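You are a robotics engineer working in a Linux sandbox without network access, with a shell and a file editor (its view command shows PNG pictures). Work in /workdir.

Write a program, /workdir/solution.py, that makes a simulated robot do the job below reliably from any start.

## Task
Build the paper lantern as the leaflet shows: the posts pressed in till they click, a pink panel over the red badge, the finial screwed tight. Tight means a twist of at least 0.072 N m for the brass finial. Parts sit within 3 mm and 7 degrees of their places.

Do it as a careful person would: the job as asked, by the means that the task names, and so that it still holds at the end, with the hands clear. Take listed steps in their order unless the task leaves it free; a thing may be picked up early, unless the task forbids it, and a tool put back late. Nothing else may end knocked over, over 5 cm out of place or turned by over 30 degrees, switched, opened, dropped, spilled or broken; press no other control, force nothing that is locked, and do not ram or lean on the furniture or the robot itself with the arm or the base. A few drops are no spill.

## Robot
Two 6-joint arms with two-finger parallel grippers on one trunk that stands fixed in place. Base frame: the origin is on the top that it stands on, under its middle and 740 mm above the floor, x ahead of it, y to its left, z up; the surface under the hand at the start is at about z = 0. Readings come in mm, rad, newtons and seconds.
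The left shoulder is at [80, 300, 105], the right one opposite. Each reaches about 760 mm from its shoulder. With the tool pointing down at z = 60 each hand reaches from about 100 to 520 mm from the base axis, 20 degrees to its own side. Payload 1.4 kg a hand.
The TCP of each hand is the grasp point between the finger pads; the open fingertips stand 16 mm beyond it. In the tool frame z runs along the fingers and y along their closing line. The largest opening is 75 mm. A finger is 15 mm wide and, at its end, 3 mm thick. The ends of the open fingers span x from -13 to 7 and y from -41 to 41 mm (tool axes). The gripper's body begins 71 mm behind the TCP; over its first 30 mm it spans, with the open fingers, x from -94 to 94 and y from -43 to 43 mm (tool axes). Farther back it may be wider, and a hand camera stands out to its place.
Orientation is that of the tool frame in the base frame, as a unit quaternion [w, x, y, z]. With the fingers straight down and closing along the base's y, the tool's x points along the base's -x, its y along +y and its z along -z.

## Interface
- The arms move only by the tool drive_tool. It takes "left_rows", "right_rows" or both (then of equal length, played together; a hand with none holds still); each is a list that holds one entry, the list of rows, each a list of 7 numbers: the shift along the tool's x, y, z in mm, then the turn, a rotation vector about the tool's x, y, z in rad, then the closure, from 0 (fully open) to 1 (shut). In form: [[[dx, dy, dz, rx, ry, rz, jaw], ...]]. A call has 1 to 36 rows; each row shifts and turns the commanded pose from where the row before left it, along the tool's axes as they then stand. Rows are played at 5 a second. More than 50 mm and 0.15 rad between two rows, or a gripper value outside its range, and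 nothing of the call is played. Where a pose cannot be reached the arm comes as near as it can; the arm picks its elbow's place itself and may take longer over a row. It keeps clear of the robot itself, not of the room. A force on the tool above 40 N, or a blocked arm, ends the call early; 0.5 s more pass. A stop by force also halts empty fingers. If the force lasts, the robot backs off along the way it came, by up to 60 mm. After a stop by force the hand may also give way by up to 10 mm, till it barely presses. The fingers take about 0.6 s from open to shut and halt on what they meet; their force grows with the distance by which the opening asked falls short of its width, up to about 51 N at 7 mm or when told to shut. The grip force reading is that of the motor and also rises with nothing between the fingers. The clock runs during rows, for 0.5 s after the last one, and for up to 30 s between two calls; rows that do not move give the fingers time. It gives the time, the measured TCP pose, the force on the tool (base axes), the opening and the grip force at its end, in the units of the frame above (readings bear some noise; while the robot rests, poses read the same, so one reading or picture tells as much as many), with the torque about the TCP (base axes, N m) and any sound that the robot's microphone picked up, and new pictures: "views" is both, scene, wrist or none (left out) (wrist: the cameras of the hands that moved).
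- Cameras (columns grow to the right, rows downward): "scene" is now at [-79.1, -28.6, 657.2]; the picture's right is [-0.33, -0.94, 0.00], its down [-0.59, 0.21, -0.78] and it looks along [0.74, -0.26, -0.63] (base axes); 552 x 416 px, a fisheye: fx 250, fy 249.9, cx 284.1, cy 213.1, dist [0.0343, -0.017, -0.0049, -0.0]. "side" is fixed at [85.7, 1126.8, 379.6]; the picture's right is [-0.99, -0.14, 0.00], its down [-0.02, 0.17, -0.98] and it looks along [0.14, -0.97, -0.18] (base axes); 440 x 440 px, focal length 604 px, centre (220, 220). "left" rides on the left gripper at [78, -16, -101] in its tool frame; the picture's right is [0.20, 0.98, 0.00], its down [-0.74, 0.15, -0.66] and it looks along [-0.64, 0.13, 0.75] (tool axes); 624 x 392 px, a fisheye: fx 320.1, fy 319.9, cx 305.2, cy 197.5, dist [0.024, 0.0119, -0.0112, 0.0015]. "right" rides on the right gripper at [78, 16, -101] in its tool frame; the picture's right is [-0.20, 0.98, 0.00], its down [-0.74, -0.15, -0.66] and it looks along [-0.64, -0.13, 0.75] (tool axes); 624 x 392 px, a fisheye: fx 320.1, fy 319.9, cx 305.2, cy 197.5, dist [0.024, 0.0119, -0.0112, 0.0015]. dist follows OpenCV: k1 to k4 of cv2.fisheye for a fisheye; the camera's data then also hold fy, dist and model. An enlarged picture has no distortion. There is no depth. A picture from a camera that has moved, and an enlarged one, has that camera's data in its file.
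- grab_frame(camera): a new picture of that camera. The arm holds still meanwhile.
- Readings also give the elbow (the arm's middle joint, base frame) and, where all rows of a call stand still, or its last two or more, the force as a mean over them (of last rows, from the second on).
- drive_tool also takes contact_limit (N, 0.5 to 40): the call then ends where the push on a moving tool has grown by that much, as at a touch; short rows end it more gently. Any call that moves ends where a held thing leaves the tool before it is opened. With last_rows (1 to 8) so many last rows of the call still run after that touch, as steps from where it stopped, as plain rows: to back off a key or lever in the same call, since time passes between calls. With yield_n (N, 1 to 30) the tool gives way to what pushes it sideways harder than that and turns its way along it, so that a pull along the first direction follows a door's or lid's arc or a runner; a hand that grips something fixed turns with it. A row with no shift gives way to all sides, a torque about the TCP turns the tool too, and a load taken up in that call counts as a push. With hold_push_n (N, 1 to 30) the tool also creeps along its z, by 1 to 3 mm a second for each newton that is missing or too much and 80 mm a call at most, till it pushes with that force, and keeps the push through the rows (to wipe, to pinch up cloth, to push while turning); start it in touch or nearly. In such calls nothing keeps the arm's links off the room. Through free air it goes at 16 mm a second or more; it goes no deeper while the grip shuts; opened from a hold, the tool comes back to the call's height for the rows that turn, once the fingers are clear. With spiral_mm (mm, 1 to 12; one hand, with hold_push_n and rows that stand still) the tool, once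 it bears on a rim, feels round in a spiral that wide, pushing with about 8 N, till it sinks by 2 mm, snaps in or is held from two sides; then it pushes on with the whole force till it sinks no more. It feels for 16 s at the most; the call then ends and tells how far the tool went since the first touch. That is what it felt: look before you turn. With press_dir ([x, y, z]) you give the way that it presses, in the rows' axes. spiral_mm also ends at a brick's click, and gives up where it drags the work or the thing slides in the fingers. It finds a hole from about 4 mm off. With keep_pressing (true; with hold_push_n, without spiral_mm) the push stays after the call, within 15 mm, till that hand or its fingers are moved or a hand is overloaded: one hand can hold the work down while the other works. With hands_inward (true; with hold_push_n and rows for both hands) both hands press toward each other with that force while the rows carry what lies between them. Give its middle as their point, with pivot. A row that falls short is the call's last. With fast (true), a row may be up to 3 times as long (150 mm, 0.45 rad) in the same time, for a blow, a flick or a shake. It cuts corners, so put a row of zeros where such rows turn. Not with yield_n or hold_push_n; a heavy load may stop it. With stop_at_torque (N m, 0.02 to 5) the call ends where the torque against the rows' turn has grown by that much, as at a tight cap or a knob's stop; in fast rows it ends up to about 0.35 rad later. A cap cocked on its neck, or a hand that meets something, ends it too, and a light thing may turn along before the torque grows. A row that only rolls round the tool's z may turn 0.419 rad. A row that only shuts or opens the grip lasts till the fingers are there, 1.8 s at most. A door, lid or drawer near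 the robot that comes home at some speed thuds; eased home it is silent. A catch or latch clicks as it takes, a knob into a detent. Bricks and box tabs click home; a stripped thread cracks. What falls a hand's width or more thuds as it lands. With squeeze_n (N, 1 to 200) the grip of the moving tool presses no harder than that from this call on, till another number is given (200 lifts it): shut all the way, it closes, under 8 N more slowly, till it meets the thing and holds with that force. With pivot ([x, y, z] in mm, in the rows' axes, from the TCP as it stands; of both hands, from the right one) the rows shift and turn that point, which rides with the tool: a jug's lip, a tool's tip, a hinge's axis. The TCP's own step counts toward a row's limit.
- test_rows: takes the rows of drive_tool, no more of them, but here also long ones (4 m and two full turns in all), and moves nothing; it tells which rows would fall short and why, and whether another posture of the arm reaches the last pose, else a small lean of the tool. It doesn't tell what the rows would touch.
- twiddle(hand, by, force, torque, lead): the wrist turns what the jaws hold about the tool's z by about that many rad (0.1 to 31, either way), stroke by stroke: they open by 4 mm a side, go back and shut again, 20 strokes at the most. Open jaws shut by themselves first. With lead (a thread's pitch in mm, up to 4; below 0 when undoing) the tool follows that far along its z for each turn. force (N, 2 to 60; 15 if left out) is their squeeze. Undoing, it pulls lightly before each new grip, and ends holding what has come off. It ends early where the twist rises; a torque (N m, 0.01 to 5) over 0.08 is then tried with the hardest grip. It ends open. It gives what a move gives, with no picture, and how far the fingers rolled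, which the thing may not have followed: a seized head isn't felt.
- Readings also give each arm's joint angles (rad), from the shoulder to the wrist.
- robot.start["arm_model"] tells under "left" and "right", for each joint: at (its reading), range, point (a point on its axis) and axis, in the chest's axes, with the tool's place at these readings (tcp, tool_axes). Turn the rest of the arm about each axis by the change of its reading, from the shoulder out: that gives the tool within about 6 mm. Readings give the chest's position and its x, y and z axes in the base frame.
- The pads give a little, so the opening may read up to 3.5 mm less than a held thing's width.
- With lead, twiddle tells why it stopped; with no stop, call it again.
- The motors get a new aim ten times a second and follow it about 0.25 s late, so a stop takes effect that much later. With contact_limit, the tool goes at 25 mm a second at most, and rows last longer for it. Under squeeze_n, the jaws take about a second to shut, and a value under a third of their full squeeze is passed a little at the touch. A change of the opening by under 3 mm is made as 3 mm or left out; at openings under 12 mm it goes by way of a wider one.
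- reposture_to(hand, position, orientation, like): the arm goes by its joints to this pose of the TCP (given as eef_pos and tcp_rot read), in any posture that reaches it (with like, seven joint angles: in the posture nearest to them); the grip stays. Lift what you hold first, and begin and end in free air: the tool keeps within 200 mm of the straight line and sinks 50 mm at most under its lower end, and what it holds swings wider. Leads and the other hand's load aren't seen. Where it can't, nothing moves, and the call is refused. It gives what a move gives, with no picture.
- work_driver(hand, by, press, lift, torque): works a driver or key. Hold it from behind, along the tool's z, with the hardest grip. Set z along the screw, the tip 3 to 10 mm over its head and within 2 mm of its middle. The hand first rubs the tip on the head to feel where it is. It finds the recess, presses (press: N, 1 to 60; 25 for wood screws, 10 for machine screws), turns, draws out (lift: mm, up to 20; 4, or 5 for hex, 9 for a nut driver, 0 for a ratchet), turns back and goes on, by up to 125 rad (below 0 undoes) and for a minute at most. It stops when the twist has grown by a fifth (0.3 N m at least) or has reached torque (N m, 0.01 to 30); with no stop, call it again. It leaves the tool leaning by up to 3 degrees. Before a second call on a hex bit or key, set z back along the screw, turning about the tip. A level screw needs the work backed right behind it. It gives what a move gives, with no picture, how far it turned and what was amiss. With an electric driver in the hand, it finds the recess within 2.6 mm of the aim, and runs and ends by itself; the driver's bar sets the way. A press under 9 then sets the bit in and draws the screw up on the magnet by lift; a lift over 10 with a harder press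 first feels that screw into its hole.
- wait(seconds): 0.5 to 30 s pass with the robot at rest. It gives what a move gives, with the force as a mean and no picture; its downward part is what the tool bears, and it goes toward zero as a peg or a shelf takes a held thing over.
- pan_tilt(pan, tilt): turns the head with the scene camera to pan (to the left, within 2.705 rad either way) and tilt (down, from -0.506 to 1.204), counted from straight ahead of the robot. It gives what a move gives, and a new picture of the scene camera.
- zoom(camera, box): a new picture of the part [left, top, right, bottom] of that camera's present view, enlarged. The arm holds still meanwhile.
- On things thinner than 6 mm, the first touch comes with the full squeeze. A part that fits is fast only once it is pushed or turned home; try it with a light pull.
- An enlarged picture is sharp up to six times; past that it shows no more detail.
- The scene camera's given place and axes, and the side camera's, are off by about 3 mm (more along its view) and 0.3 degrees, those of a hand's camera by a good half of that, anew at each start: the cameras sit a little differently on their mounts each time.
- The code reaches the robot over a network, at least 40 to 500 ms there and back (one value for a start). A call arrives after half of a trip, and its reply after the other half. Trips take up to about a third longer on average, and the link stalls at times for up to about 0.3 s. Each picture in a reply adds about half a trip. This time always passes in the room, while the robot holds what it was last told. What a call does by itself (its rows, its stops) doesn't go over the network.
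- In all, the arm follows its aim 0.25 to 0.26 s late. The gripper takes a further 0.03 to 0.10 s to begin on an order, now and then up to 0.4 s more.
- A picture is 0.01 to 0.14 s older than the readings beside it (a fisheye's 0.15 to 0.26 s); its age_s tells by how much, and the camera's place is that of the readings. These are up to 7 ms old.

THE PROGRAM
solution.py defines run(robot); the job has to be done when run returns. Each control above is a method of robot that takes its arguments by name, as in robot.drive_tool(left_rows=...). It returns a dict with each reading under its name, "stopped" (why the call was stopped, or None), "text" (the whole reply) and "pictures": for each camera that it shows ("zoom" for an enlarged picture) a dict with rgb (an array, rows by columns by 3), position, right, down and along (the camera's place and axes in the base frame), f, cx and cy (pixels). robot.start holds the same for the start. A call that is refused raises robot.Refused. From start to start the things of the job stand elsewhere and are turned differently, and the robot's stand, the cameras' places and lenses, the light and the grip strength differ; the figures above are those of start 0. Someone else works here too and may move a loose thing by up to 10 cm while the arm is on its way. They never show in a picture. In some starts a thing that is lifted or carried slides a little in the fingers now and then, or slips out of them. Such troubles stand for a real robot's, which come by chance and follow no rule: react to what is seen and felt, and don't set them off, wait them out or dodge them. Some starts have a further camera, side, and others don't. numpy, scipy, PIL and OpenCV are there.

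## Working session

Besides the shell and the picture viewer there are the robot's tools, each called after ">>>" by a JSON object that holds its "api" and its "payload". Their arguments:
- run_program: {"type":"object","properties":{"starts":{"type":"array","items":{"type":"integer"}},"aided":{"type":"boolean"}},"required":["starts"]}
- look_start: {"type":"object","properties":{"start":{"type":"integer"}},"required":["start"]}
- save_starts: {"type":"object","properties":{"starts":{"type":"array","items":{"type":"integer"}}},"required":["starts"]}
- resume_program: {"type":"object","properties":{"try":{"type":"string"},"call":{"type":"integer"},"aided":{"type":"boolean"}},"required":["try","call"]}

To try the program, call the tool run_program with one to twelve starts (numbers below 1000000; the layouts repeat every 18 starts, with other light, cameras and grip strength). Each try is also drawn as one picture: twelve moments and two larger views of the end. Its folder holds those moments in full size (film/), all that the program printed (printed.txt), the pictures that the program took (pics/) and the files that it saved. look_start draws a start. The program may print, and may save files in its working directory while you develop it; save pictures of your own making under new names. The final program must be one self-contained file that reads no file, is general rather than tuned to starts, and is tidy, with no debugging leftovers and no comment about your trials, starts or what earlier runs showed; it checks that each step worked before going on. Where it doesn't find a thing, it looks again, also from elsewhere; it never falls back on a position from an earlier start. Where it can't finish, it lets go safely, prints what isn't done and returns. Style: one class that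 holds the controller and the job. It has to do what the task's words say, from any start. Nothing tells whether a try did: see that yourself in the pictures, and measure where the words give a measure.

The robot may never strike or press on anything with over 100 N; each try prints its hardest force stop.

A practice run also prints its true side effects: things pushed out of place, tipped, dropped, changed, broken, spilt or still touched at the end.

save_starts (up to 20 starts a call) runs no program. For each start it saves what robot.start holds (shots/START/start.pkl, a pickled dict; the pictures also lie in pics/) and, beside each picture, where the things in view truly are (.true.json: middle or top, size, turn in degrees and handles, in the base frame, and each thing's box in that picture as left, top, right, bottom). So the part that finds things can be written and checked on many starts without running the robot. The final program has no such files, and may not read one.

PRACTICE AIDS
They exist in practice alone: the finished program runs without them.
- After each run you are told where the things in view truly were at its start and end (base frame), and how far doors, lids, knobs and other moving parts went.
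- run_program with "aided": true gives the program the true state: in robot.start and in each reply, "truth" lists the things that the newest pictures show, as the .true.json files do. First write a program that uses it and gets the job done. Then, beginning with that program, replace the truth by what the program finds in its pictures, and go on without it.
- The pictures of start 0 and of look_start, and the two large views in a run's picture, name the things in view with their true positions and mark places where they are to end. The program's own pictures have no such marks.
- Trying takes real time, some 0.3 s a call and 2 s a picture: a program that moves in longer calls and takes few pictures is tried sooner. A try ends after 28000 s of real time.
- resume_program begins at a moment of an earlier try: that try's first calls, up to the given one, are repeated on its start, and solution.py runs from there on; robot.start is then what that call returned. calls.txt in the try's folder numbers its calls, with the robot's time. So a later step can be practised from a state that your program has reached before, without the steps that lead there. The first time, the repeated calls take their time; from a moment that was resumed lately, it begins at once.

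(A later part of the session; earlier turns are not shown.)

```bash
cd /workdir && cat src/a_*.py src/b_*.py src/c_*.py
```

```text
"""Builds the paper lantern of the leaflet with two soft arms.

Lengths are in mm, angles in rad, poses are 4x4 matrices. The parts are found by
fitting their outlines to the pictures. One Kalman filter holds the parts' poses
together with the errors of the arms and the cameras.
"""
from types import SimpleNamespace as Record

import cv2
import numpy as np
from scipy.sparse.csgraph import dijkstra
from scipy.spatial import ConvexHull
from scipy.spatial.transform import Rotation

DEG = np.pi / 180
UP = np.array([0., 0., 1.])
CORNERS = [(1, 1), (-1, 1), (-1, -1), (1, -1)]


# ---------------------------------------------------------------- poses

def pose(place=(0, 0, 0), turn=(0, 0, 0)):
    """The pose with this place and this rotation vector."""
    T = np.eye(4)
    T[:3, :3] = cv2.Rodrigues(np.array(turn, float))[0]
    T[:3, 3] = place
    return T


def spin(axis, angle):
    """Turns about the x, y or z axis (0, 1, 2), for any array of angles."""
    i, j = (axis + 1) % 3, (axis + 2) % 3
    T = np.zeros(np.shape(angle) + (4, 4))
    T[..., axis, axis] = T[..., 3, 3] = 1
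    T[..., i, i] = T[..., j, j] = np.cos(angle)
    T[..., j, i] = np.sin(angle)
    T[..., i, j] = -np.sin(angle)
    return T


def turns(count):
    """So many equal turns about z."""
    return spin(2, np.arange(count) * 2 * np.pi / count)


def raised(height):
    return pose((0, 0, height))


def inv(T):
    return np.linalg.inv(T)


def apply(T, points):
    return np.asarray(points, float) @ np.swapaxes(T[..., :3, :3], -1, -2) + (
        T[..., None, :3, 3] if T.ndim > 2 else T[:3, 3])


def nudge(x):
    return pose(x[:3], x[3:])


def gap(A, B):
    """The shift and rotation vector that lead from A to B, in A's axes."""
    D = inv(A) @ B
    return np.r_[D[:3, 3], Rotation.from_matrix(D[:3, :3]).as_rotvec()]


def adjoint(T):
    """Takes a small nudge in T's axes to a twist about the origin of T's parent."""
    R = T[:3, :3]
    return np.block([[R, np.cross(T[:3, 3], R.T).T], [np.zeros((3, 3)), R]])


def between(A, B, share):
    return A @ nudge(gap(A, B) * share)


def length(v):
    return np.linalg.norm(v, axis=-1)


def unit(v):
    return v / np.maximum(length(v), 1e-9)[..., None]


def heading(T):
    return np.arctan2(T[1, 0], T[0, 0])


def lean(T):
    return np.arccos(np.clip(T[2, 2], -1, 1))


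def wrap(angle, period=2 * np.pi):
    return (angle + period / 2) % period - period / 2


def tool_turn(azimuth, tilt):
    """Fingers closing level, pointing down and tilted toward the azimuth."""
    return spin(2, azimuth) @ spin(1, np.pi - tilt)


# ---------------------------------------------------------------- the arms

ARM_FOOT = {'left': pose((60, 300, 0)), 'right': pose((60, -300, 0))}
CHAIN = [(2, raised(0)), (1, pose((20, 0, 105))), (1, raised(264)),
         (1, pose((-60, 0, 245))), (0, raised(74)), (2, raised(0))]
FLANGE_TO_TCP = pose((44, 0, 166.25))
JOINT_LOW = np.array([-2.3, -1.5, 0.4, -1.53, -1.45, -2.05])
JOINT_HIGH = np.array([2.3, 2.0, 3.0, 1.53, 1.45, 2.05])
LINK_WEIGHTS = [(1, 1.47, (0, 0, 132)), (2, .98, (-54, 0, 121)), (3, .47, (-54, 0, 58)),
                (4, .4, (0, 0, 3)), (5, .75, (0, 0, 70))]
JOINT_PLAY = np.array([2.8, 0, 0, 0, 1.5, .7]) * 1e-3
JOINT_SAG = np.array([0, .55, 1.8, 4.5, 18, 0]) * 1e-3      # rad per N m
JOINT_LAG = np.array([4, 8, 8.5, 8, 8, 6]) * 1e-3           # what friction takes of a command
SLACK = np.array([1.6, .7, .7, .9, 1., .8]) * 1e-3          # what stays unknown after a move
JOINT_STIFFNESS = np.array([60, 60, 60, 10, 10, 10])        # N m per rad
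LENS = {'left': np.array([78., -16, -101]), 'right': np.array([78., 16, -101])}


def links(foot, q):
    """The frames of the six links and of the tool, for any array of postures."""
    T, frames = foot, []
    for k, (axis, offset) in enumerate(CHAIN):
        T = T @ offset @ spin(axis, q[..., k])
        frames.append(T)
    return frames + [T @ FLANGE_TO_TCP]


def tool_at(foot, q):
    return links(foot, q)[-1]


def joints_for(foot, T):
    """The posture for each tool pose, NaN where it is out of reach."""
    T = inv(foot) @ T
    wrist = (T @ inv(FLANGE_TO_TCP))[..., :3, 3]
    swing = np.arctan2(wrist[..., 1], wrist[..., 0])
    R = spin(2, -swing) @ T
    across = -np.arcsin(np.clip(R[..., 1, 2], -1, 1))
    pitch = wrap(np.arctan2(R[..., 0, 2], R[..., 2, 2]) - 2) + 2
    R = spin(0, -across) @ spin(1, -pitch) @ R
    out = length(wrist[..., :2]) - 20 - 74 * np.sin(pitch)
    high = wrist[..., 2] - 105 - 74 * np.cos(pitch)
    upper, lower = 264, np.hypot(245, 60)
    cosine = (out ** 2 + high ** 2 - upper ** 2 - lower ** 2) / (2 * upper * lower)
    bend = np.arccos(np.where(abs(cosine) < 1, cosine, np.nan))
    shoulder = np.arctan2(out, high) - np.arctan2(
        lower * np.sin(bend), upper + lower * np.cos(bend))
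    elbow = bend + np.arctan2(60, 245)
    return np.stack([swing, shoulder, elbow, pitch - shoulder - elbow, across,
                     np.arctan2(R[..., 1, 0], R[..., 0, 0])], -1)


def joint_room(q):
    """How far each posture is from the nearest joint limit."""
    return np.nan_to_num(np.minimum(q - JOINT_LOW, JOINT_HIGH - q).min(-1), nan=-1)


def joint_twists(foot, q):
    """For each joint, the twist (as in adjoint) that its turn gives the tool."""
    return np.array([adjoint(T)[:, 3 + axis] for T, (axis, _) in zip(links(foot, q), CHAIN)]).T


def weight_torques(q):
    """The torque in N m that the arm's own weight puts on each joint."""
    frames = links(np.eye(4), q)
    torques, mass, moment = np.zeros(np.shape(q)), 0, 0
    for k, kilos, middle in LINK_WEIGHTS[::-1]:
        T = frames[k]
        mass += kilos
        moment = moment + kilos * (T[..., :3, :3] @ middle + T[..., :3, 3])
        torque = np.cross(moment - mass * T[..., :3, 3], -9.81e-3 * UP)
        torques[..., k] = (torque * T[..., :3, CHAIN[k][0]]).sum(-1)
    return torques


LINK_BALLS = [
    np.array([(0, 0, 45, 55), (20, 0, 105, 58)]),
    np.linspace((0, 0, 50, 40), (0, 0, 264, 46), 6),
    np.r_[[(x, y, 0, 42) for x in (0, -45) for y in (-22, 22)],
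          np.linspace((-55, 0, 25, 50), (-60, 0, 200, 36), 6), [(-60, 0, 245, 44)]],
    np.array([(-25, 0, 35, 38), (-62, 0, 74, 36), (-25, 0, 74, 34)]),
    np.linspace((0, 0, 0, 34), (0, 0, 62, 33), 4),
]
HAND_BULK = np.array([(-44, 0, -60, 75), (-10, 0, -15, 50), (30, 0, -115, 25), (85, 0, -110, 38)])


def finger_outline(z):
    """From x, to x and thickness of a finger at this z of the tool."""
    stations = [-58, -45, -25, 0, 16]
    return (np.interp(z, stations, [-90, -68, -42, -15, -4]),
            np.interp(z, stations, [8, 8, 7, 6, 5]),
            np.interp(z, stations, [26, 21, 12, 6, 3]))


def hand_balls(side, opening):
    """Balls (x, y, z, radius) in the tool frame that cover the gripper."""
    balls = [(x, y, -75, 12) for x in np.linspace(-84, 0, 6) for y in np.linspace(-34, 34, 5)]
    balls += [(*(LENS[side] + (10, 0, -10)), 19)]
    balls += list(np.linspace((-5, 0, -120, 8), (65, LENS[side][1], -112, 8), 5))
    for z in (14.5, 11, 7, 2, -4, -11, -19, -28, -38, -50):
        back, front, thick = finger_outline(z)
        r = thick / 2
        for x in np.linspace(back + r, front - r, 3 + int((front - back) / 25)):
            balls += [(x, sign * (opening / 2 + r), z, r) for sign in (-1, 1)]
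    return np.array(balls)


def body_balls(foot, q, hand):
    """Middles (postures, balls, 3) and radii of the balls that cover an arm."""
    frames = links(foot, np.atleast_2d(q))
    groups = list(zip(frames, LINK_BALLS)) + [(frames[-1], hand)]
    return (np.concatenate([apply(T, balls[:, :3]) for T, balls in groups], 1),
            np.concatenate([balls[:, 3] for _, balls in groups]))


def distance_to_block(points, T, half):
    excess = abs(apply(inv(T), points)) - half
    return length(np.maximum(excess, 0)) + np.minimum(excess.max(-1), 0)




# ---------------------------------------------------------------- the parts' shapes

def box(x0, x1, y0, y1, z0, z1):
    return [(x, y, z) for x in (x0, x1) for y in (y0, y1) for z in (z0, z1)]


def ring(radius, z, x=0, y=0, sides=24):
    return [(x + radius * np.cos(a), y + radius * np.sin(a), z)
            for a in np.arange(sides) * 2 * np.pi / sides]


def square(half, z, x=0, y=0):
    return [(x + half * a, y + half * b, z) for a, b in CORNERS]


def lathe(*profile, sides=24):
    return [p for radius, z in profile for p in ring(radius, z, sides=sides)]


def fourfold(points):
    return [apply(spin(2, k * np.pi / 2), points) for k in range(4)]


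def make_shape(solids, marks=(), step=1.5):
    """A union of convex solids, with points along its edges and its flat marks."""
    planes, edges = [], []
    for k, corners in enumerate(solids):
        hull = ConvexHull(np.array(corners, float))
        planes.append(np.unique(hull.equations.round(5), axis=0))
        for i, triangle in enumerate(hull.simplices):
            for c, j in enumerate(hull.neighbors[i]):
                n1, n2 = hull.equations[i, :3], hull.equations[j, :3]
                if j > i and n1 @ n2 < 0.9999:
                    edges.append((*hull.points[np.delete(triangle, c)], n1, n2, k))
    for corners, normal in marks:
        corners = np.array(corners, float)
        edges += [(a, b, normal, normal, -1) for a, b in zip(corners, np.roll(corners, -1, 0))]
    rows = []
    for a, b, n1, n2, k in edges:
        n = max(1, round(length(b - a) / step))
        rows += [np.r_[a + (b - a) * (i + .5) / n, unit(b - a), n1, n2, k, length(b - a) / n]
                 for i in range(n)]
    rows = np.array(rows)
    for k, faces in enumerate(planes):
        buried = (rows[:, :3] @ faces[:, :3].T + faces[:, 3]).max(1) < 0.03
        rows = rows[~(buried & (rows[:, 12] != k) & (rows[:, 12] >= 0))]
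    corners = np.concatenate(solids)
    low, high = corners.min(0), corners.max(0)
    return Record(points=rows[:, :3], tangent=rows[:, 3:6], n1=rows[:, 6:9], n2=rows[:, 9:12],
                  mark=rows[:, 12] < 0, step=rows[:, 13], planes=planes, solids=solids,
                  middle=(low + high) / 2, half=(high - low) / 2)


def block(x, y, z0, z1, at=(0, 0)):
    """A box for keeping clear of: its pose and its half sizes."""
    return pose((*at, (z0 + z1) / 2)), np.array([x, y, (z1 - z0) / 2])


def ground(point):
    """What a part rests on at this point, as a box."""
    return block(250, 250, -20, point[2], point[:2])


def fill_with_balls(blocks):
    balls = []
    for T, half in blocks:
        pitch = np.clip(half.min(), 7, 12)
        spans = [np.linspace(-1, 1, int(np.ceil(h / pitch))) * max(h - pitch * .7, 0) for h in half]
        middles = apply(T, np.stack(np.meshgrid(*spans), -1).reshape(-1, 3))
        balls.append(np.c_[middles, np.full(len(middles), min(pitch, half.min() + 2))])
    return np.concatenate(balls)


RACK_PLACES = (-105, -35, 35, 105)


def make_kinds():
    """Each kind of part: its shape with z up from its foot, its bulk and its symmetry."""
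    def kind(shape, blocks, ways, faint=0.):
        return Record(shape=shape, blocks=blocks, balls=fill_with_balls(blocks), ways=ways, faint=faint)

    column = [(x, y, z) for z, inner in ((10, 1.8), (117, 1.8), (122, 4.2))
              for x in (inner, 9) for y in (inner, 9)]
    frame_side = [(x * a, a, z) for a in (34, 54) for x in (-1, 1) for z in (0, 8)]
    arch = [(25.7 * np.cos(a), 78 + 23.4 * np.sin(a)) for a in np.linspace(0, np.pi, 13)]
    leaf = np.array([(19.2, 34.1), (7.3, 31), (1.1, 20.8), (13.5, 23.7)])
    prints = [arch + [(-25.7, 10.6), (25.7, 10.6)]]
    prints += [leaf * [way, 1] + [0, z] for way in (-1, 1) for z in (0, 17.7)]
    kit = [box(-150, 150, -48, 192, 0, 8)]
    for x in RACK_PLACES:
        kit += [box(x - 9, x + 9, -9, 9, 22, 134), box(x + 1, x + 3, 74.5, 149.5, 26, 118)]
    eaves = fourfold([(58.5, -58.5, 4.9), (58.5, 58.5, 4.9)])
    return {
        'kit': kind(make_shape(kit, step=3), [block(150, 120, 0, 141, (0, 72))], 1),
        'base': kind(make_shape(
            [box(-56, 56, -56, 56, 0, 26)],
            [(square(5.36, 26, 43 * a, 43 * b), UP) for a, b in CORNERS] + [(ring(20.15, 26), UP)]),
            [block(56, 56, 0, 26)], 1),
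        'light': kind(make_shape(
            [lathe((18, 0), (19, 1), (19, 26), (18.6, 26.8), (17.8, 27.2), sides=32),
             lathe((2.7, 27.2), (5.1, 35.3), (.6, 47), sides=12)], step=1),
            [block(18, 18, 0, 27), block(5, 5, 27, 47)], 24),
        'post': kind(make_shape(
            fourfold(column) + [box(-4, 4, -4, 4, 10, 122), square(4, 0) + square(5, 1) + square(5, 10),
                                lathe((4, 122), (4, 126.5), (2.6, 129), sides=12)], step=1),
            [block(9, 9, 0, 122), block(4, 4, 122, 129)], 4),
        'panel': kind(make_shape(
            [box(-37.5, 37.5, -1, 1, 0, 110)],
            [([(x, y, z) for x, z in mark], (0, y, 0)) for y in (-1, 1) for mark in prints], step=2),
            [block(37.5, 1, 0, 110)], 2),
        'frame': kind(make_shape(
            fourfold(frame_side) + [box(-34, 34, -8, 8, 0, 19.4),
                                    lathe((3, 19.4), (3, 60), (1.8, 62), sides=12)],
            [(ring(4.9, 8, 43 * a, 43 * b, 16), UP) for a, b in CORNERS]),
            [block(54, 10, 0, 8, (0, y)) for y in (-44, 44)]
            + [block(10, 34, 0, 8, (x, 0)) for x in (-44, 44)]
            + [block(34, 8, 0, 19.4), block(3, 3, 19.4, 62)], 2),
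        'roof': kind(make_shape(
            [square(58.5, 0) + square(58.5, 7.6) + square(14, 41), square(13.8, 40) + square(13.8, 51)],
            [(ring(4, 51, sides=16), UP)] + [(e, unit(e.mean(0) * [1, 1, 0])) for e in eaves]),
            [block(58.5, 58.5, 0, 11), block(45, 45, 11, 21), block(30, 30, 21, 32),
             block(13.8, 13.8, 32, 51)], 4),
        'finial': kind(make_shape(
            [lathe((12, 0), (12, 12), (5.1, 15)),
             lathe((5.1, 15), (6.7, 18.5), (7.5, 20.5), (6.7, 24), (2, 30))],
            [(ring(3.2, 0, sides=16), -UP)], step=.8),
            [block(11, 11, 0, 13), block(7, 7, 13, 30)], 24, faint=.14),
    }


def looks(tints, radius, spot, stances, high, lean):
    """How a loose part is found.

    tints: the low and high ends of its colours; radius: how far these spread round a spot of
    its frame; stances: the height of that spot, a lean and headings in degrees; high and
    lean: how far it may be off these.
    """
    poses = [raised(z) @ spin(2, angle * DEG) @ spin(1, tip * DEG) @ pose(-np.array(spot))
             for z, tip, angles in stances for angle in angles]
    return Record(tints=tints, radius=radius, height=stances[0][0], stances=np.array(poses),
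                  doubt=np.array([5, 5, high, lean, lean, .08]))


GREY = [(-.3, .12, .15), (1.3, .36, .42)]
PINK = [(-1, -.6, .14), (.5, -.1, .6)]
GREEN = [(-1, .27, -.12), (.5, .58, .17)]
RED = [(-1.6, -1.4, -.2), (.6, -.2, .7)]
BROWN = [(-1.8, -.2, .1), (-.15, .16, .34)]
TEAL = [(-1.2, .58, .15), (.7, 1.2, .55)]
BRASS = [(-2.2, -.4, -1.8), (1, .3, -.24)]
LOOKS = {
    'base': looks([GREY], 50, (0, 0, 24), [(24, 0, range(0, 90, 6))], .3, .003),
    'kit': looks([PINK, GREEN], 110, (0, 112, 80), [(80, 0, range(0, 360, 4))], .3, .003),
    'frame': looks([BROWN], 50, (0, 0, 8), [(13, 0, range(0, 180, 6))], 4, .04),
    'roof': looks([TEAL], 50, (0, 0, 20), [(25, 0, range(0, 90, 6))], 4, .03),
    'light': looks([GREY], 17, (0, 0, 20), [(24, 0, [0]), (25, 17, range(0, 360, 45))], 4, .1),
    'finial': looks([BRASS], 12, (0, 0, 11),
                    [(16, 90, range(0, 360, 15)), (15, 114, range(0, 360, 15)), (15, 0, [0])], 4, .08),
}


def holding(spots, sides, tilts, opening, width, squeeze, lift, entry, within, press=0,
            leeway=((0, 0),), back=50, free=2):
    """How a kind of part is handled.

    spots: ways to grip it, best first: a height on its axis, the x and z in the tool frame
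    where that point then lies, and how far over its seat it is let go; sides: from how many
    sides; tilts: the best, least and most tilt of the tool in degrees; opening: of the jaws
    round it; width: what they then read; squeeze: in N; lift: what frees it from where it
    stands; entry: how far over its seat it first meets the lantern; within: how well it is
    aimed; press: with how many N it is set down; leeway: heights over its seat and the
    degrees it may lean there; back: how far the hand stands back before and after; free: the
    least room round the fingers.
    """
    return Record(**locals())


HOLDS = {
    'light': holding([(20, 0, 9, 1.5)], 24, (8, -8, 44), 58, 37, 20, 30, 12, 1.2, free=0),
    'post': holding([(z, 0, 0, 0) for z in (88, 98, 108)], 4, (8, -8, 56), 40, 17, 200, 28, 10, .9),
    'panel': holding([(110, -9, -12, 3), (110, -16, -25, 5), (110, -22, -37, 10), (110, -28, -48, 19)],
                     2, (20, -4, 64), 24, 2, 35, 32, 112, 1.3,
                     leeway=((20, 0), (60, 1.5), (80, 3), (97, 6), (118, 13))),
    'frame': holding([(38, 0, 3, 0)], 24, (12, -8, 48), 30, 5, 200, 25, 7, 1.2, press=3),
    'roof': holding([(46, 0, 11, 0)], 4, (16, 0, 56), 48, 27, 200, 25, 60, 1.2, press=3,
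                    leeway=((14, 0), (66, 8)), back=35),
    'finial': holding([(10.5, -2, 10, 0)], 24, (16, 16, 48), 36, 23, 25, 25, 8, .8, back=40, free=-1),
}
HOVER = 6
CANT = 9 * DEG
FEELING = [(0, 0), (0, 0), (1, 0), (-1, 0), (0, 1), (0, -1), (1.5, 1), (-1.5, -1), (1.5, -1), (-1.5, 1)]

BOARD = 8           # the top of the board that the roof lies on
ROD_TOP = 8         # over the roof
PITCH = 1           # of the rod's thread
TIGHT = .072        # N m
STEPS = [
    ('light', [raised(14)]),
    ('post', [pose((43 * a, 43 * b, 16)) for a, b in CORNERS]),
    ('pink panel', [turn @ pose((0, -43, 26)) for turn in turns(4)[::2]]),
    ('green panel', [turn @ pose((0, -43, 26)) for turn in turns(4)[1::2]]),
    ('frame', [raised(138)]),
    ('roof', [raised(141)]),
]
```

```bash
cd /workdir && cat src/d_*.py src/e_*.py src/f_*.py
```

```text
# ---------------------------------------------------------------- outlines in pictures

FINEST = np.array([.08, .08, .08, .0012, .0012, .0012])     # no fit is trusted beyond this


def camera_pose(picture):
    axes = np.array([picture['right'], picture['down'], picture['along']]).T
    return pose(picture['position'], Rotation.from_matrix(axes).as_rotvec())


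def project(picture, points):
    """The pixels of points given in the camera's frame."""
    if 'dist' in picture:
        radius = np.maximum(length(points[..., :2]), 1e-9)
        angle = np.arctan2(radius, points[..., 2])
        scale = angle * np.polyval([*picture['dist'][::-1], 1], np.minimum(angle ** 2, 2)) / radius
    else:
        scale = 1 / np.maximum(points[..., 2], 1e-3)
    focal = [picture['f'], picture.get('fy', picture['f'])]
    return points[..., :2] * scale[..., None] * focal + [picture['cx'] - .5, picture['cy'] - .5]


def in_picture(picture, pixels, border=3):
    size = np.array(picture['rgb'].shape[1::-1])
    return ((pixels > border) & (pixels < size - 1 - border)).all(-1)


def behind_shape(points, shape, T, margin):
    """Which points of the camera's frame the shape at pose T hides."""
    eye = inv(T)[:3, 3]
    rays = apply(inv(T), points) - eye
    hidden = np.zeros(len(points), bool)
    for faces in shape.planes:
        slope = rays @ faces[:, :3].T
        slope = np.where(abs(slope) < 1e-9, 1e-9, slope)
        cross = -(faces[:, :3] @ eye + faces[:, 3] - margin) / slope
        enter = np.where(slope < 0, cross, 0).max(1, initial=0)
        hidden |= enter < np.where(slope > 0, cross, 1).min(1, initial=1)
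    return hidden


def behind_balls(points, middles, radii):
    """Which points of the camera's frame the balls hide."""
    along = unit(points) @ middles.T
    aside = (middles ** 2).sum(1) - along ** 2
    return ((aside < radii ** 2) & (along > 0) & (along < length(points)[:, None] + radii / 2)).any(1)


def outline(picture, shape, T, hides, most=400):
    """The points of the shape's outline and creases that the picture should show."""
    sight = unit(inv(T)[:3, 3] - shape.points)
    a, b = (sight * shape.n1).sum(1), (sight * shape.n2).sum(1)
    rim = a * b < 0
    crease = np.minimum(a, b) > np.where(shape.mark, .2, .12)
    crease &= ((shape.n1 * shape.n2).sum(1) < 0.8) | shape.mark
    index = np.flatnonzero(rim | crease)
    index = index[in_picture(picture, project(picture, apply(T, shape.points[index])))]
    stride = max(1, len(index) // most)
    index = index[::stride]
    points = apply(T, shape.points[index])
    free = ~behind_shape(points, shape, T, -0.15) & ~hides(points)
    index, points = index[free], points[free]
    pixels = project(picture, points)

    def in_pixels(direction):
        return (project(picture, points + 0.1 * direction[index] @ T[:3, :3].T) - pixels) * 10

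    along = in_pixels(shape.tangent)
    normal = unit(along[:, ::-1] * [1, -1])
    normal[(normal * in_pixels(shape.n1 + shape.n2)).sum(1) < 0] *= -1
    return Record(points=shape.points[index], pixels=pixels, normal=normal, rim=rim[index],
                  firm=rim[index] | shape.mark[index],
                  size=length(along) * shape.step[index] * stride)


def smoothed(picture):
    if 'smooth' not in picture:
        picture['smooth'] = cv2.GaussianBlur(
            np.sqrt(picture['rgb'].astype(np.float32) + 4) * 16, (0, 0), 0.8)
    return picture['smooth']


def edge_offsets(picture, line, reach):
    """For each outline point, how far off the likeliest edge lies, and its strength."""
    steps = np.arange(-reach - 2, reach + 2.25, 0.5)
    tangent = line.normal[:, ::-1] * [-1, 1]
    profile = 0
    for aside in (-1.5, 0, 1.5):
        at = ((line.pixels + aside * tangent)[:, None]
              + steps[:, None] * line.normal[:, None]).astype(np.float32)
        profile += cv2.remap(smoothed(picture), at[..., 0], at[..., 1], cv2.INTER_LINEAR,
                             borderMode=cv2.BORDER_REPLICATE) / 3
    slope = length(profile[:, 4:] - profile[:, :-4]) / 2
    before, here, after, steps = slope[:, :-2], slope[:, 1:-1], slope[:, 2:], steps[3:-3]
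    merit = ((here >= before) & (here > after)) * here / (here + 6) * np.exp(-(steps / reach) ** 2)
    best = np.arange(len(merit)), merit.argmax(1)
    bend = np.minimum(before[best] - 2 * here[best] + after[best], -1e-6)
    offset = steps[best[1]] + 0.25 * np.clip((before[best] - after[best]) / bend, -2, 2)
    return offset, here[best] * (merit[best] > 0)


def pixel_slopes(picture, T, points):
    """How the points' pixels move with a nudge of the pose: (points, 2, 6)."""
    pixels = project(picture, apply(T, points))
    return np.stack([(project(picture, apply(T @ nudge(x), points)) - pixels) / x.sum()
                     for x in np.diag([.02] * 3 + [2e-4] * 3)], -1)


def best_shift(picture, line, reach):
    """The shift in pixels that lays the outline on the most edges, and how well it then lies."""
    coarse = max(1, int(reach / 25))
    slopes = picture.setdefault('slopes', {})
    if coarse not in slopes:
        image = cv2.resize(cv2.GaussianBlur(smoothed(picture), (0, 0), .6 * coarse + .4), None,
                           fx=1 / coarse, fy=1 / coarse, interpolation=cv2.INTER_AREA)
        slopes[coarse] = [
            np.pad(cv2.Sobel(image, cv2.CV_32F, *way) / 8, ((54, 54), (54, 54), (0, 0)))
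            for way in ((1, 0), (0, 1))]
    dx, dy = slopes[coarse]
    r, merit, total = int(reach / coarse) + 1, 0, 0
    for i in np.linspace(0, len(line.pixels) - 1, min(150, len(line.pixels))).astype(int):
        x, y = np.round((line.pixels[i] + .5) / coarse - .5).astype(int) + 54
        window = np.s_[y - r:y + r + 1, x - r:x + r + 1]
        slope = length(dx[window] * line.normal[i, 0] + dy[window] * line.normal[i, 1])
        merit += slope / (slope + 6) * line.size[i]
        total += line.size[i]
    shift = np.array(np.unravel_index(merit.argmax(), merit.shape))[::-1] - r
    return shift * coarse, merit.max() / total


def slide_onto_edges(picture, shape, T, spread, hides, reach):
    """Moves a pose within its spread so that its outline shifts onto the most edges."""
    line = outline(picture, shape, T, hides)
    if len(line.size) < 12:
        return T, 0
    slope = pixel_slopes(picture, T, line.points).mean(0)
    shift, merit = best_shift(picture, line, min(reach, 200))
    return T @ nudge(spread @ slope.T @ np.linalg.solve(slope @ spread @ slope.T, shift)), merit


def fit_from(picture, shape, T, expected, spread, hides, reaches):
    """Pulls the outline at pose T onto the edges. Returns None if too little of it shows."""
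    prior = np.zeros((7, 7))
    prior[:6, :6] = inv(spread)
    prior[6, 6] = 1 / (0.2 + 0.08 * picture['f'] / length(T[:3, 3])) ** 2
    for reach in reaches:
        line = outline(picture, shape, T, hides)
        if len(line.size) < 12:
            return None
        offset, strength = edge_offsets(picture, line, reach)
        J = np.c_[np.einsum('ni,nik->nk', line.normal, pixel_slopes(picture, T, line.points)),
                  line.rim]
        trust = np.minimum(line.size, 12) / 6 * (strength / (strength + 4)) ** 2 * (strength > 1)
        x, away = np.zeros(7), np.r_[gap(expected, T), 0]
        for k in range(6):
            weight = trust / (1 + ((offset - J @ x) / max(.5, reach / (2 + k))) ** 2) ** 2
            H = J.T @ (J * weight[:, None])
            x = np.linalg.solve(H + prior, J.T @ (weight * offset) - prior @ away)
        T = T @ nudge(x[:6])
    miss = offset - J @ x
    pull = J.T @ (weight * miss) - prior[6] * x[6]
    H[6, 6] += prior[6, 6]
    swell = H[:6, 6] / H[6, 6]
    counted = line.size * np.where(line.firm, 1, .3)
    matched = np.exp(-miss ** 2) * np.clip(strength / 2 - .4, 0, 1)
    return Record(T=T, information=H[:6, :6] - np.outer(swell, H[6, :6]),
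                  pull=pull[:6] - swell * pull[6], score=counted @ matched / counted.sum(),
                  shown=counted.sum(), line=line, miss=miss)


def fit_outline(picture, shape, expected, spread, hides, tries=6):
    """The best fit of the shape near its expected pose in the camera's frame."""
    line = outline(picture, shape, expected, hides)
    if len(line.size) < 12:
        return None
    slopes = pixel_slopes(picture, expected, line.points)
    doubt = np.sqrt(np.einsum('nik,kl,nil->n', slopes, spread, slopes).mean())
    reaches = [r for r in (14, 9, 6) if r < 3 * doubt + 3] + [4, 2.5, 2]
    draws = np.random.default_rng(0).multivariate_normal(np.zeros(6), spread, tries)
    draws[0] = 0
    best = None
    for k, draw in enumerate(draws):
        T = expected @ nudge(draw)
        if doubt > 5 or k:
            T = slide_onto_edges(picture, shape, T, spread, hides, 2.5 * doubt + 3)[0]
        fit = fit_from(picture, shape, T, expected, spread, hides, reaches)
        if fit:
            away = gap(expected, fit.T)
            fit.surprise = away @ np.linalg.solve(spread, away)
            fit.merit = fit.score - 0.004 * fit.surprise
            if not best or fit.merit > best.merit:
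                best = fit
        if best and best.merit > 0.88 - 0.02 * k:
            break
    return best




def tints_of(picture):
    """The log of brightness, green over red and blue over green, less those of the table's wood."""
    if 'tints' not in picture:
        logs = np.log(cv2.GaussianBlur(picture['rgb'].astype(np.float32), (0, 0), 1) + 4)
        image = logs @ np.array([[1 / 3, -1, 0], [1 / 3, 1, -1], [1 / 3, 0, 1]])
        samples, wood = image[::4, ::4].reshape(-1, 3), np.array([4.7, -.28, -.35])
        for _ in range(3):
            near = samples[(abs(samples - wood) < [1, .16, .16]).all(1)]
            wood = np.median(near, 0) if len(near) > 200 else wood
        picture['tints'] = (image - wood).astype(np.float32)
    return picture['tints']


def tinted(picture, pixels, tints):
    """Which of the pixels lie between the low and the high end of one of the tints."""
    shown = in_picture(picture, pixels)
    x, y = np.moveaxis(np.round(pixels * shown[..., None]).astype(int), -1, 0)
    tint = tints_of(picture)[y, x]
    return shown & np.any([((tint > low) & (tint < high)).all(-1) for low, high in tints], 0)


def suited(picture, kind):
    """The picture in which to fit a part: brass shows by its colour, not its gleam and shadow."""
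    if kind != 'finial':
        return picture
    if 'brass' not in picture:
        image = np.dstack([np.clip(tints_of(picture)[..., 2], -.5, .1) * 100,
                           np.minimum(smoothed(picture)[..., 2], 170) * .2, 0 * smoothed(picture)[..., 0]])
        picture['brass'] = {**picture, 'smooth': image, 'slopes': {}}
    return picture['brass']
# ---------------------------------------------------------------- the controller and the job

class Setback(Exception):
    """A step did not go as planned. The weight tells how much patience that takes."""

    def __init__(self, text, weight=1):
        super().__init__(text)
        self.weight = weight


class LanternBuilder:

    def __init__(self, robot):
        self.robot = robot
        self.random = np.random.default_rng(1)
        self.kinds = make_kinds()
        self.covariance = np.zeros((0, 0))
        self.nodes, self.parts, self.lost, self.arms = {}, {}, {}, {}
        self.racks, self.spare, self.strokes = [], None, None
        self.badge_seen, self.tight, self.heard = False, False, ''
        start = robot.start
        self.right_bound, self.left_bound = start['right_eef_pos'][1] - 135, None
        self.wide_view = start['pictures']['scene']
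        self.head = camera_pose(self.wide_view)
        self.add_node('scene', 'head', np.eye(4), [3, 3, 4, .006, .006, .006])
        self.add_node('close-up', None, np.eye(4), np.zeros(6))
        for side in ARM_FOOT:
            self.add_arm(side, start)

    # ------------------------------------------------------------ what is where

    def add_states(self, deviations):
        n = len(self.covariance)
        self.covariance = np.pad(self.covariance, (0, len(deviations)))
        self.covariance[n:, n:] = np.diag(np.square(deviations))
        return slice(n, n + len(deviations))

    def add_node(self, name, parent, local, deviations):
        self.nodes[name] = Record(name=name, parent=parent, local=local,
                                  states=self.add_states(deviations))
        return self.nodes[name]

    def add_arm(self, side, start):
        """An arm truly stands off its readings by its foot, joint offsets, sag and slack."""
        read = self.read_pose(start, side)
        mount = inv(read) @ camera_pose(start['pictures'][side])
        arm = self.arms[side] = Record(
            side=side, aim=read, q=joints_for(ARM_FOOT[side], read), mount=mount,
            width=start[side + '_width'], jaw=1 - min(start[side + '_width'] / 75, 1),
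            force=np.zeros(3), load=None, way=np.zeros(6), trim=np.zeros(6), missed=np.zeros(6),
            calibrated=False, aside=np.zeros(2), hold=None,
            offset=np.zeros(6), sag=JOINT_SAG.copy(), slack=np.zeros(6),
            foot=self.add_node(side + ' foot', None, ARM_FOOT[side], [10, 10, 10, .01, .025, .005]),
            offset_states=self.add_states([.03, .025, .025, .05, .035, .045]),
            sag_states=self.add_states(JOINT_SAG * .4 + 2e-4),
            slack_states=self.add_states(SLACK))
        self.add_node(side + ' camera', side, mount, [1.5, 1.5, 2, .004, .004, .004])
        read_q = arm.q
        for swing in (-.8, 0, .8):
            for rest in ((0, 1.8, 1.3), (.7, 1.1, 1.1)):
                arm.q = np.array([swing, *rest, 0, 0])
                T, twists = self.frame(side)
                error = gap(T, tool_at(ARM_FOOT[side], arm.q))
                trust = np.diag([1 / 12 ** 2] * 3 + [0] * 3)
                self.correct(adjoint(inv(T)) @ twists, trust, trust @ error)
        arm.q = read_q

    @staticmethod
    def read_pose(reply, side):
        w, x, y, z = reply[side + '_tcp_rot']
        return pose(reply[side + '_eef_pos'], Rotation.from_quat([x, y, z, w]).as_rotvec())

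    @staticmethod
    def misreading(arm, q):
        return arm.offset + arm.sag * weight_torques(q)

    def posture(self, arm):
        return arm.q + self.misreading(arm, arm.q) + arm.slack

    def where(self, name):
        if name is None:
            return np.eye(4)
        if name == 'head':
            return self.head
        if name in self.arms:
            return tool_at(self.arms[name].foot.local, self.posture(self.arms[name]))
        return self.where(self.nodes[name].parent) @ self.nodes[name].local

    def frame(self, name):
        """The pose of a hand, camera or part, and its twist for each state's error."""
        T = self.where(name)
        if name in (None, 'head'):
            return T, np.zeros((6, len(self.covariance)))
        if name in self.arms:
            arm = self.arms[name]
            twists = self.frame(arm.foot.name)[1]
            joints = joint_twists(arm.foot.local, self.posture(arm))
            twists[:, arm.offset_states] = twists[:, arm.slack_states] = joints
            twists[:, arm.sag_states] = joints * weight_torques(arm.q)
        else:
            twists = self.frame(self.nodes[name].parent)[1]
            twists[:, self.nodes[name].states] = adjoint(T)
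        return T, twists

    def relation(self, seer, name):
        """The pose of one thing in another's frame, and its nudge for each state's error."""
        (A, seer_twists), (B, twists) = self.frame(seer), self.frame(name)
        return inv(A) @ B, adjoint(inv(B)) @ (twists - seer_twists)

    def correct(self, slopes, information, pull):
        """The Kalman step for a measurement in information form."""
        cross = self.covariance @ slopes.T
        gain = cross @ inv(np.eye(len(pull)) + information @ slopes @ cross)
        self.covariance -= gain @ information @ cross.T
        self.covariance = (self.covariance + self.covariance.T) / 2
        step = gain @ pull
        for node in self.nodes.values():
            node.local = node.local @ nudge(step[node.states])
        for arm in self.arms.values():
            arm.offset = arm.offset + step[arm.offset_states]
            arm.sag = arm.sag + step[arm.sag_states]
            arm.slack = arm.slack + step[arm.slack_states]

    def rests_on(self, name, height, support=None, level=.003):
        """Takes it as known that a part stands upright at this height of a part or the table."""
        T, slopes = self.relation(support, name)
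        error = gap(T, pose((*T[:2, 3], height), (0, 0, heading(T))))
        trust = np.diag([0, 0, 1 / .15 ** 2, 1 / level ** 2, 1 / level ** 2, 0])
        self.correct(slopes, trust, trust @ error)

    def doubt(self, node, deviations, axes=np.eye(4)):
        """Adds doubt to a node's pose; the deviations are in the given frame of its parent."""
        A = adjoint(inv(node.local) @ axes)
        self.covariance[node.states, node.states] += A @ np.diag(np.square(deviations)) @ A.T

    def attach(self, node, parent, local, deviations, axes=None):
        """Starts a node's pose afresh. Its doubt is in the parent's axes unless given."""
        node.parent, node.local = parent, local
        self.covariance[node.states] = self.covariance[:, node.states] = 0
        self.doubt(node, deviations, pose(local[:3, 3]) if axes is None else axes)

    def add_part(self, name, kind, local, deviations, parent=None):
        part = self.nodes.get(name) or self.add_node(name, parent, local, np.zeros(6))
        part.kind, part.sort, part.buried, part.seat = kind, kind, -20, None
        self.parts[name] = part
        self.attach(part, parent, local, deviations)
        return part

    def lose(self, part):
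        """Takes a part out of the estimate and notes where it was last."""
        self.lost[part.name] = self.middle(part.name)
        self.attach(part, None, self.where(part.name), np.zeros(6))
        del self.parts[part.name]
        for arm in self.arms.values():
            if arm.load is part:
                arm.load = None

    def take_posture(self, arm, read):
        """Takes a new reading. The joints' play takes up the first of any move."""
        q = joints_for(ARM_FOOT[arm.side], read)
        moved, arm.q = q - arm.q, q
        keep = np.exp(-max(abs(moved).max() - .0015, 0) / np.where(JOINT_PLAY > 0, .012, .4))
        arm.slack = np.where(JOINT_PLAY > 0, np.clip(arm.slack - moved, -JOINT_PLAY - 1e-3 * keep,
                                                     JOINT_PLAY + 1e-3 * keep), arm.slack * keep)
        self.covariance[arm.slack_states] *= keep[:, None]
        self.covariance[:, arm.slack_states] *= keep
        self.covariance[arm.slack_states, arm.slack_states] += np.diag((1 - keep ** 2) * SLACK ** 2)

    def take(self, reply):
        for side, arm in self.arms.items():
            if side + '_eef_pos' in reply:
                self.take_posture(arm, self.read_pose(reply, side))
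                arm.width = reply[side + '_width']
                arm.force = np.array(reply.get(side + '_mean force', reply[side + '_contact_force']))
        self.heard += reply['text']
        return reply

    # ------------------------------------------------------------ looking

    def turn_head(self, point):
        ahead = point - self.head[:3, 3]
        reply = self.robot.pan_tilt(pan=float(np.arctan2(ahead[1], ahead[0])),
                                    tilt=float(min(np.arctan2(-ahead[2], length(ahead[:2])), 1.2)))
        self.wide_view = self.take(reply)['pictures']['scene']

    def enlarge(self, camera, view, point, radius):
        seen = apply(inv(camera_pose(view)), point)
        size = np.array(view['rgb'].shape[1::-1])
        half = np.clip(view['f'] * radius / length(seen), size[0] / 14, size[1] / 2 - 1)
        middle = np.clip(project(view, seen), half, size - half)
        corners = [int(v) for v in (*(middle - half), *(middle + half))]
        return self.robot.zoom(camera=camera, box=corners)['pictures']['zoom']

    def snap(self, camera, point=None, radius=0):
        """A picture from the head or a hand; with a radius it is enlarged round the point."""
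        if camera == 'scene':
            if unit(apply(inv(camera_pose(self.wide_view)), point))[2] < np.cos(.5):
                self.turn_head(point)
            return self.recall({**self.enlarge(camera, self.wide_view, point, radius), 'node': 'scene'})
        arm, node = self.arms[camera], camera + ' camera'
        view = {**self.take(self.robot.grab_frame(camera=camera))['pictures'][camera], 'node': node}
        self.take_posture(arm, camera_pose(view) @ inv(arm.mount))
        if not radius:
            return view
        picture = self.enlarge(camera, view, apply(camera_pose(view) @ inv(self.where(node)), point), radius)
        self.attach(self.nodes['close-up'], node, inv(camera_pose(view)) @ camera_pose(picture), np.zeros(6))
        return {**picture, 'node': 'close-up'}

    def recall(self, picture):
        """Takes the head to be turned as it was for this picture."""
        if picture['node'] == 'scene':
            self.head = camera_pose(picture)
        return picture

    def hider(self, camera, name):
        """A test for which points of the camera's frame are hidden by all but the named part."""
        C = self.where(camera)
        balls = []
        for side, arm in self.arms.items():
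            middles, radii = body_balls(arm.foot.local, self.posture(arm), hand_balls(side, arm.width))
            middles = apply(inv(C), middles[0])
            outside = length(middles) > radii + 12
            balls.append((middles[outside], radii[outside] + (2.5 if arm.calibrated else 8)))
        middles, radii = (np.concatenate(v) for v in zip(*balls))
        others = [(self.kinds[part.kind].shape, inv(C) @ self.where(part.name))
                  for part in self.parts.values() if part.name != name]
        buried = self.parts[name].buried if name in self.parts else -20

        def hides(points):
            hidden = behind_balls(points, middles, radii) | (apply(C, points)[:, 2] < buried - 1)
            for shape, T in others:
                if behind_balls(points, apply(T, [shape.middle]), length(shape.half[None]) * 2).any():
                    hidden |= behind_shape(points, shape, T, 0.6)
            return hidden
        return hides

    def fit_part(self, picture, name, tries):
        """The best fit of a part within the present doubt, or None if too little of it shows."""
        kind = self.parts[name].kind
        expected, slopes = self.relation(picture['node'], name)
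        spread = slopes @ self.covariance @ slopes.T + np.diag(2 * FINEST) ** 2
        fit = fit_outline(suited(picture, kind), self.kinds[kind].shape, expected, spread,
                          self.hider(picture['node'], name), tries)
        return fit if fit and fit.shown >= 90 else None

    def measure(self, picture, name, least=0.55, tries=5):
        """Fits a part in the picture and, if it is there, corrects the whole estimate.

        Returns whether it is there, or None if the picture cannot tell.
        """
        kind, fit = self.parts[name].kind, self.fit_part(picture, name, tries)
        if not fit:
            return None
        if fit.score < least - self.kinds[kind].faint or fit.surprise > 60:
            return False
        expected, slopes = self.relation(picture['node'], name)
        away = gap(expected, fit.T)
        floor = FINEST + .04 * np.repeat(length(away.reshape(2, 3)), 3)
        if kind == 'panel' and abs(unit(inv(fit.T)[:3, 3] - 55 * UP)[1]) < .2:
            floor += [3, 0, 3, 0, .04, 0]
        soften = inv(np.eye(6) + fit.information * floor ** 2)
        self.correct(slopes, soften @ fit.information, soften @ (fit.pull + fit.information @ away))
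        return True

    def measure_movable(self, pictures, part, deviations, axes):
        """Measures a part that may have moved by so much, which it has if it then fits better."""
        kept = self.covariance.copy()
        near = [self.fit_part(picture, part.name, 3) for picture in pictures]
        self.doubt(part, deviations, axes)
        far = [fit and fit.score < .88 and self.fit_part(picture, part.name, 8)
               for fit, picture in zip(near, pictures)]
        gains = np.array([b.score - max(a.score, .45) if b else 0 for a, b in zip(near, far)])
        if gains.max() < .06:
            self.covariance, gains = kept, 0 * gains
        return [self.measure(pictures[k], part.name, tries=8) for k in np.argsort(-gains, kind='stable')]

    def middle(self, name):
        return apply(self.where(name), self.kinds[self.parts[name].kind].shape.middle)
```

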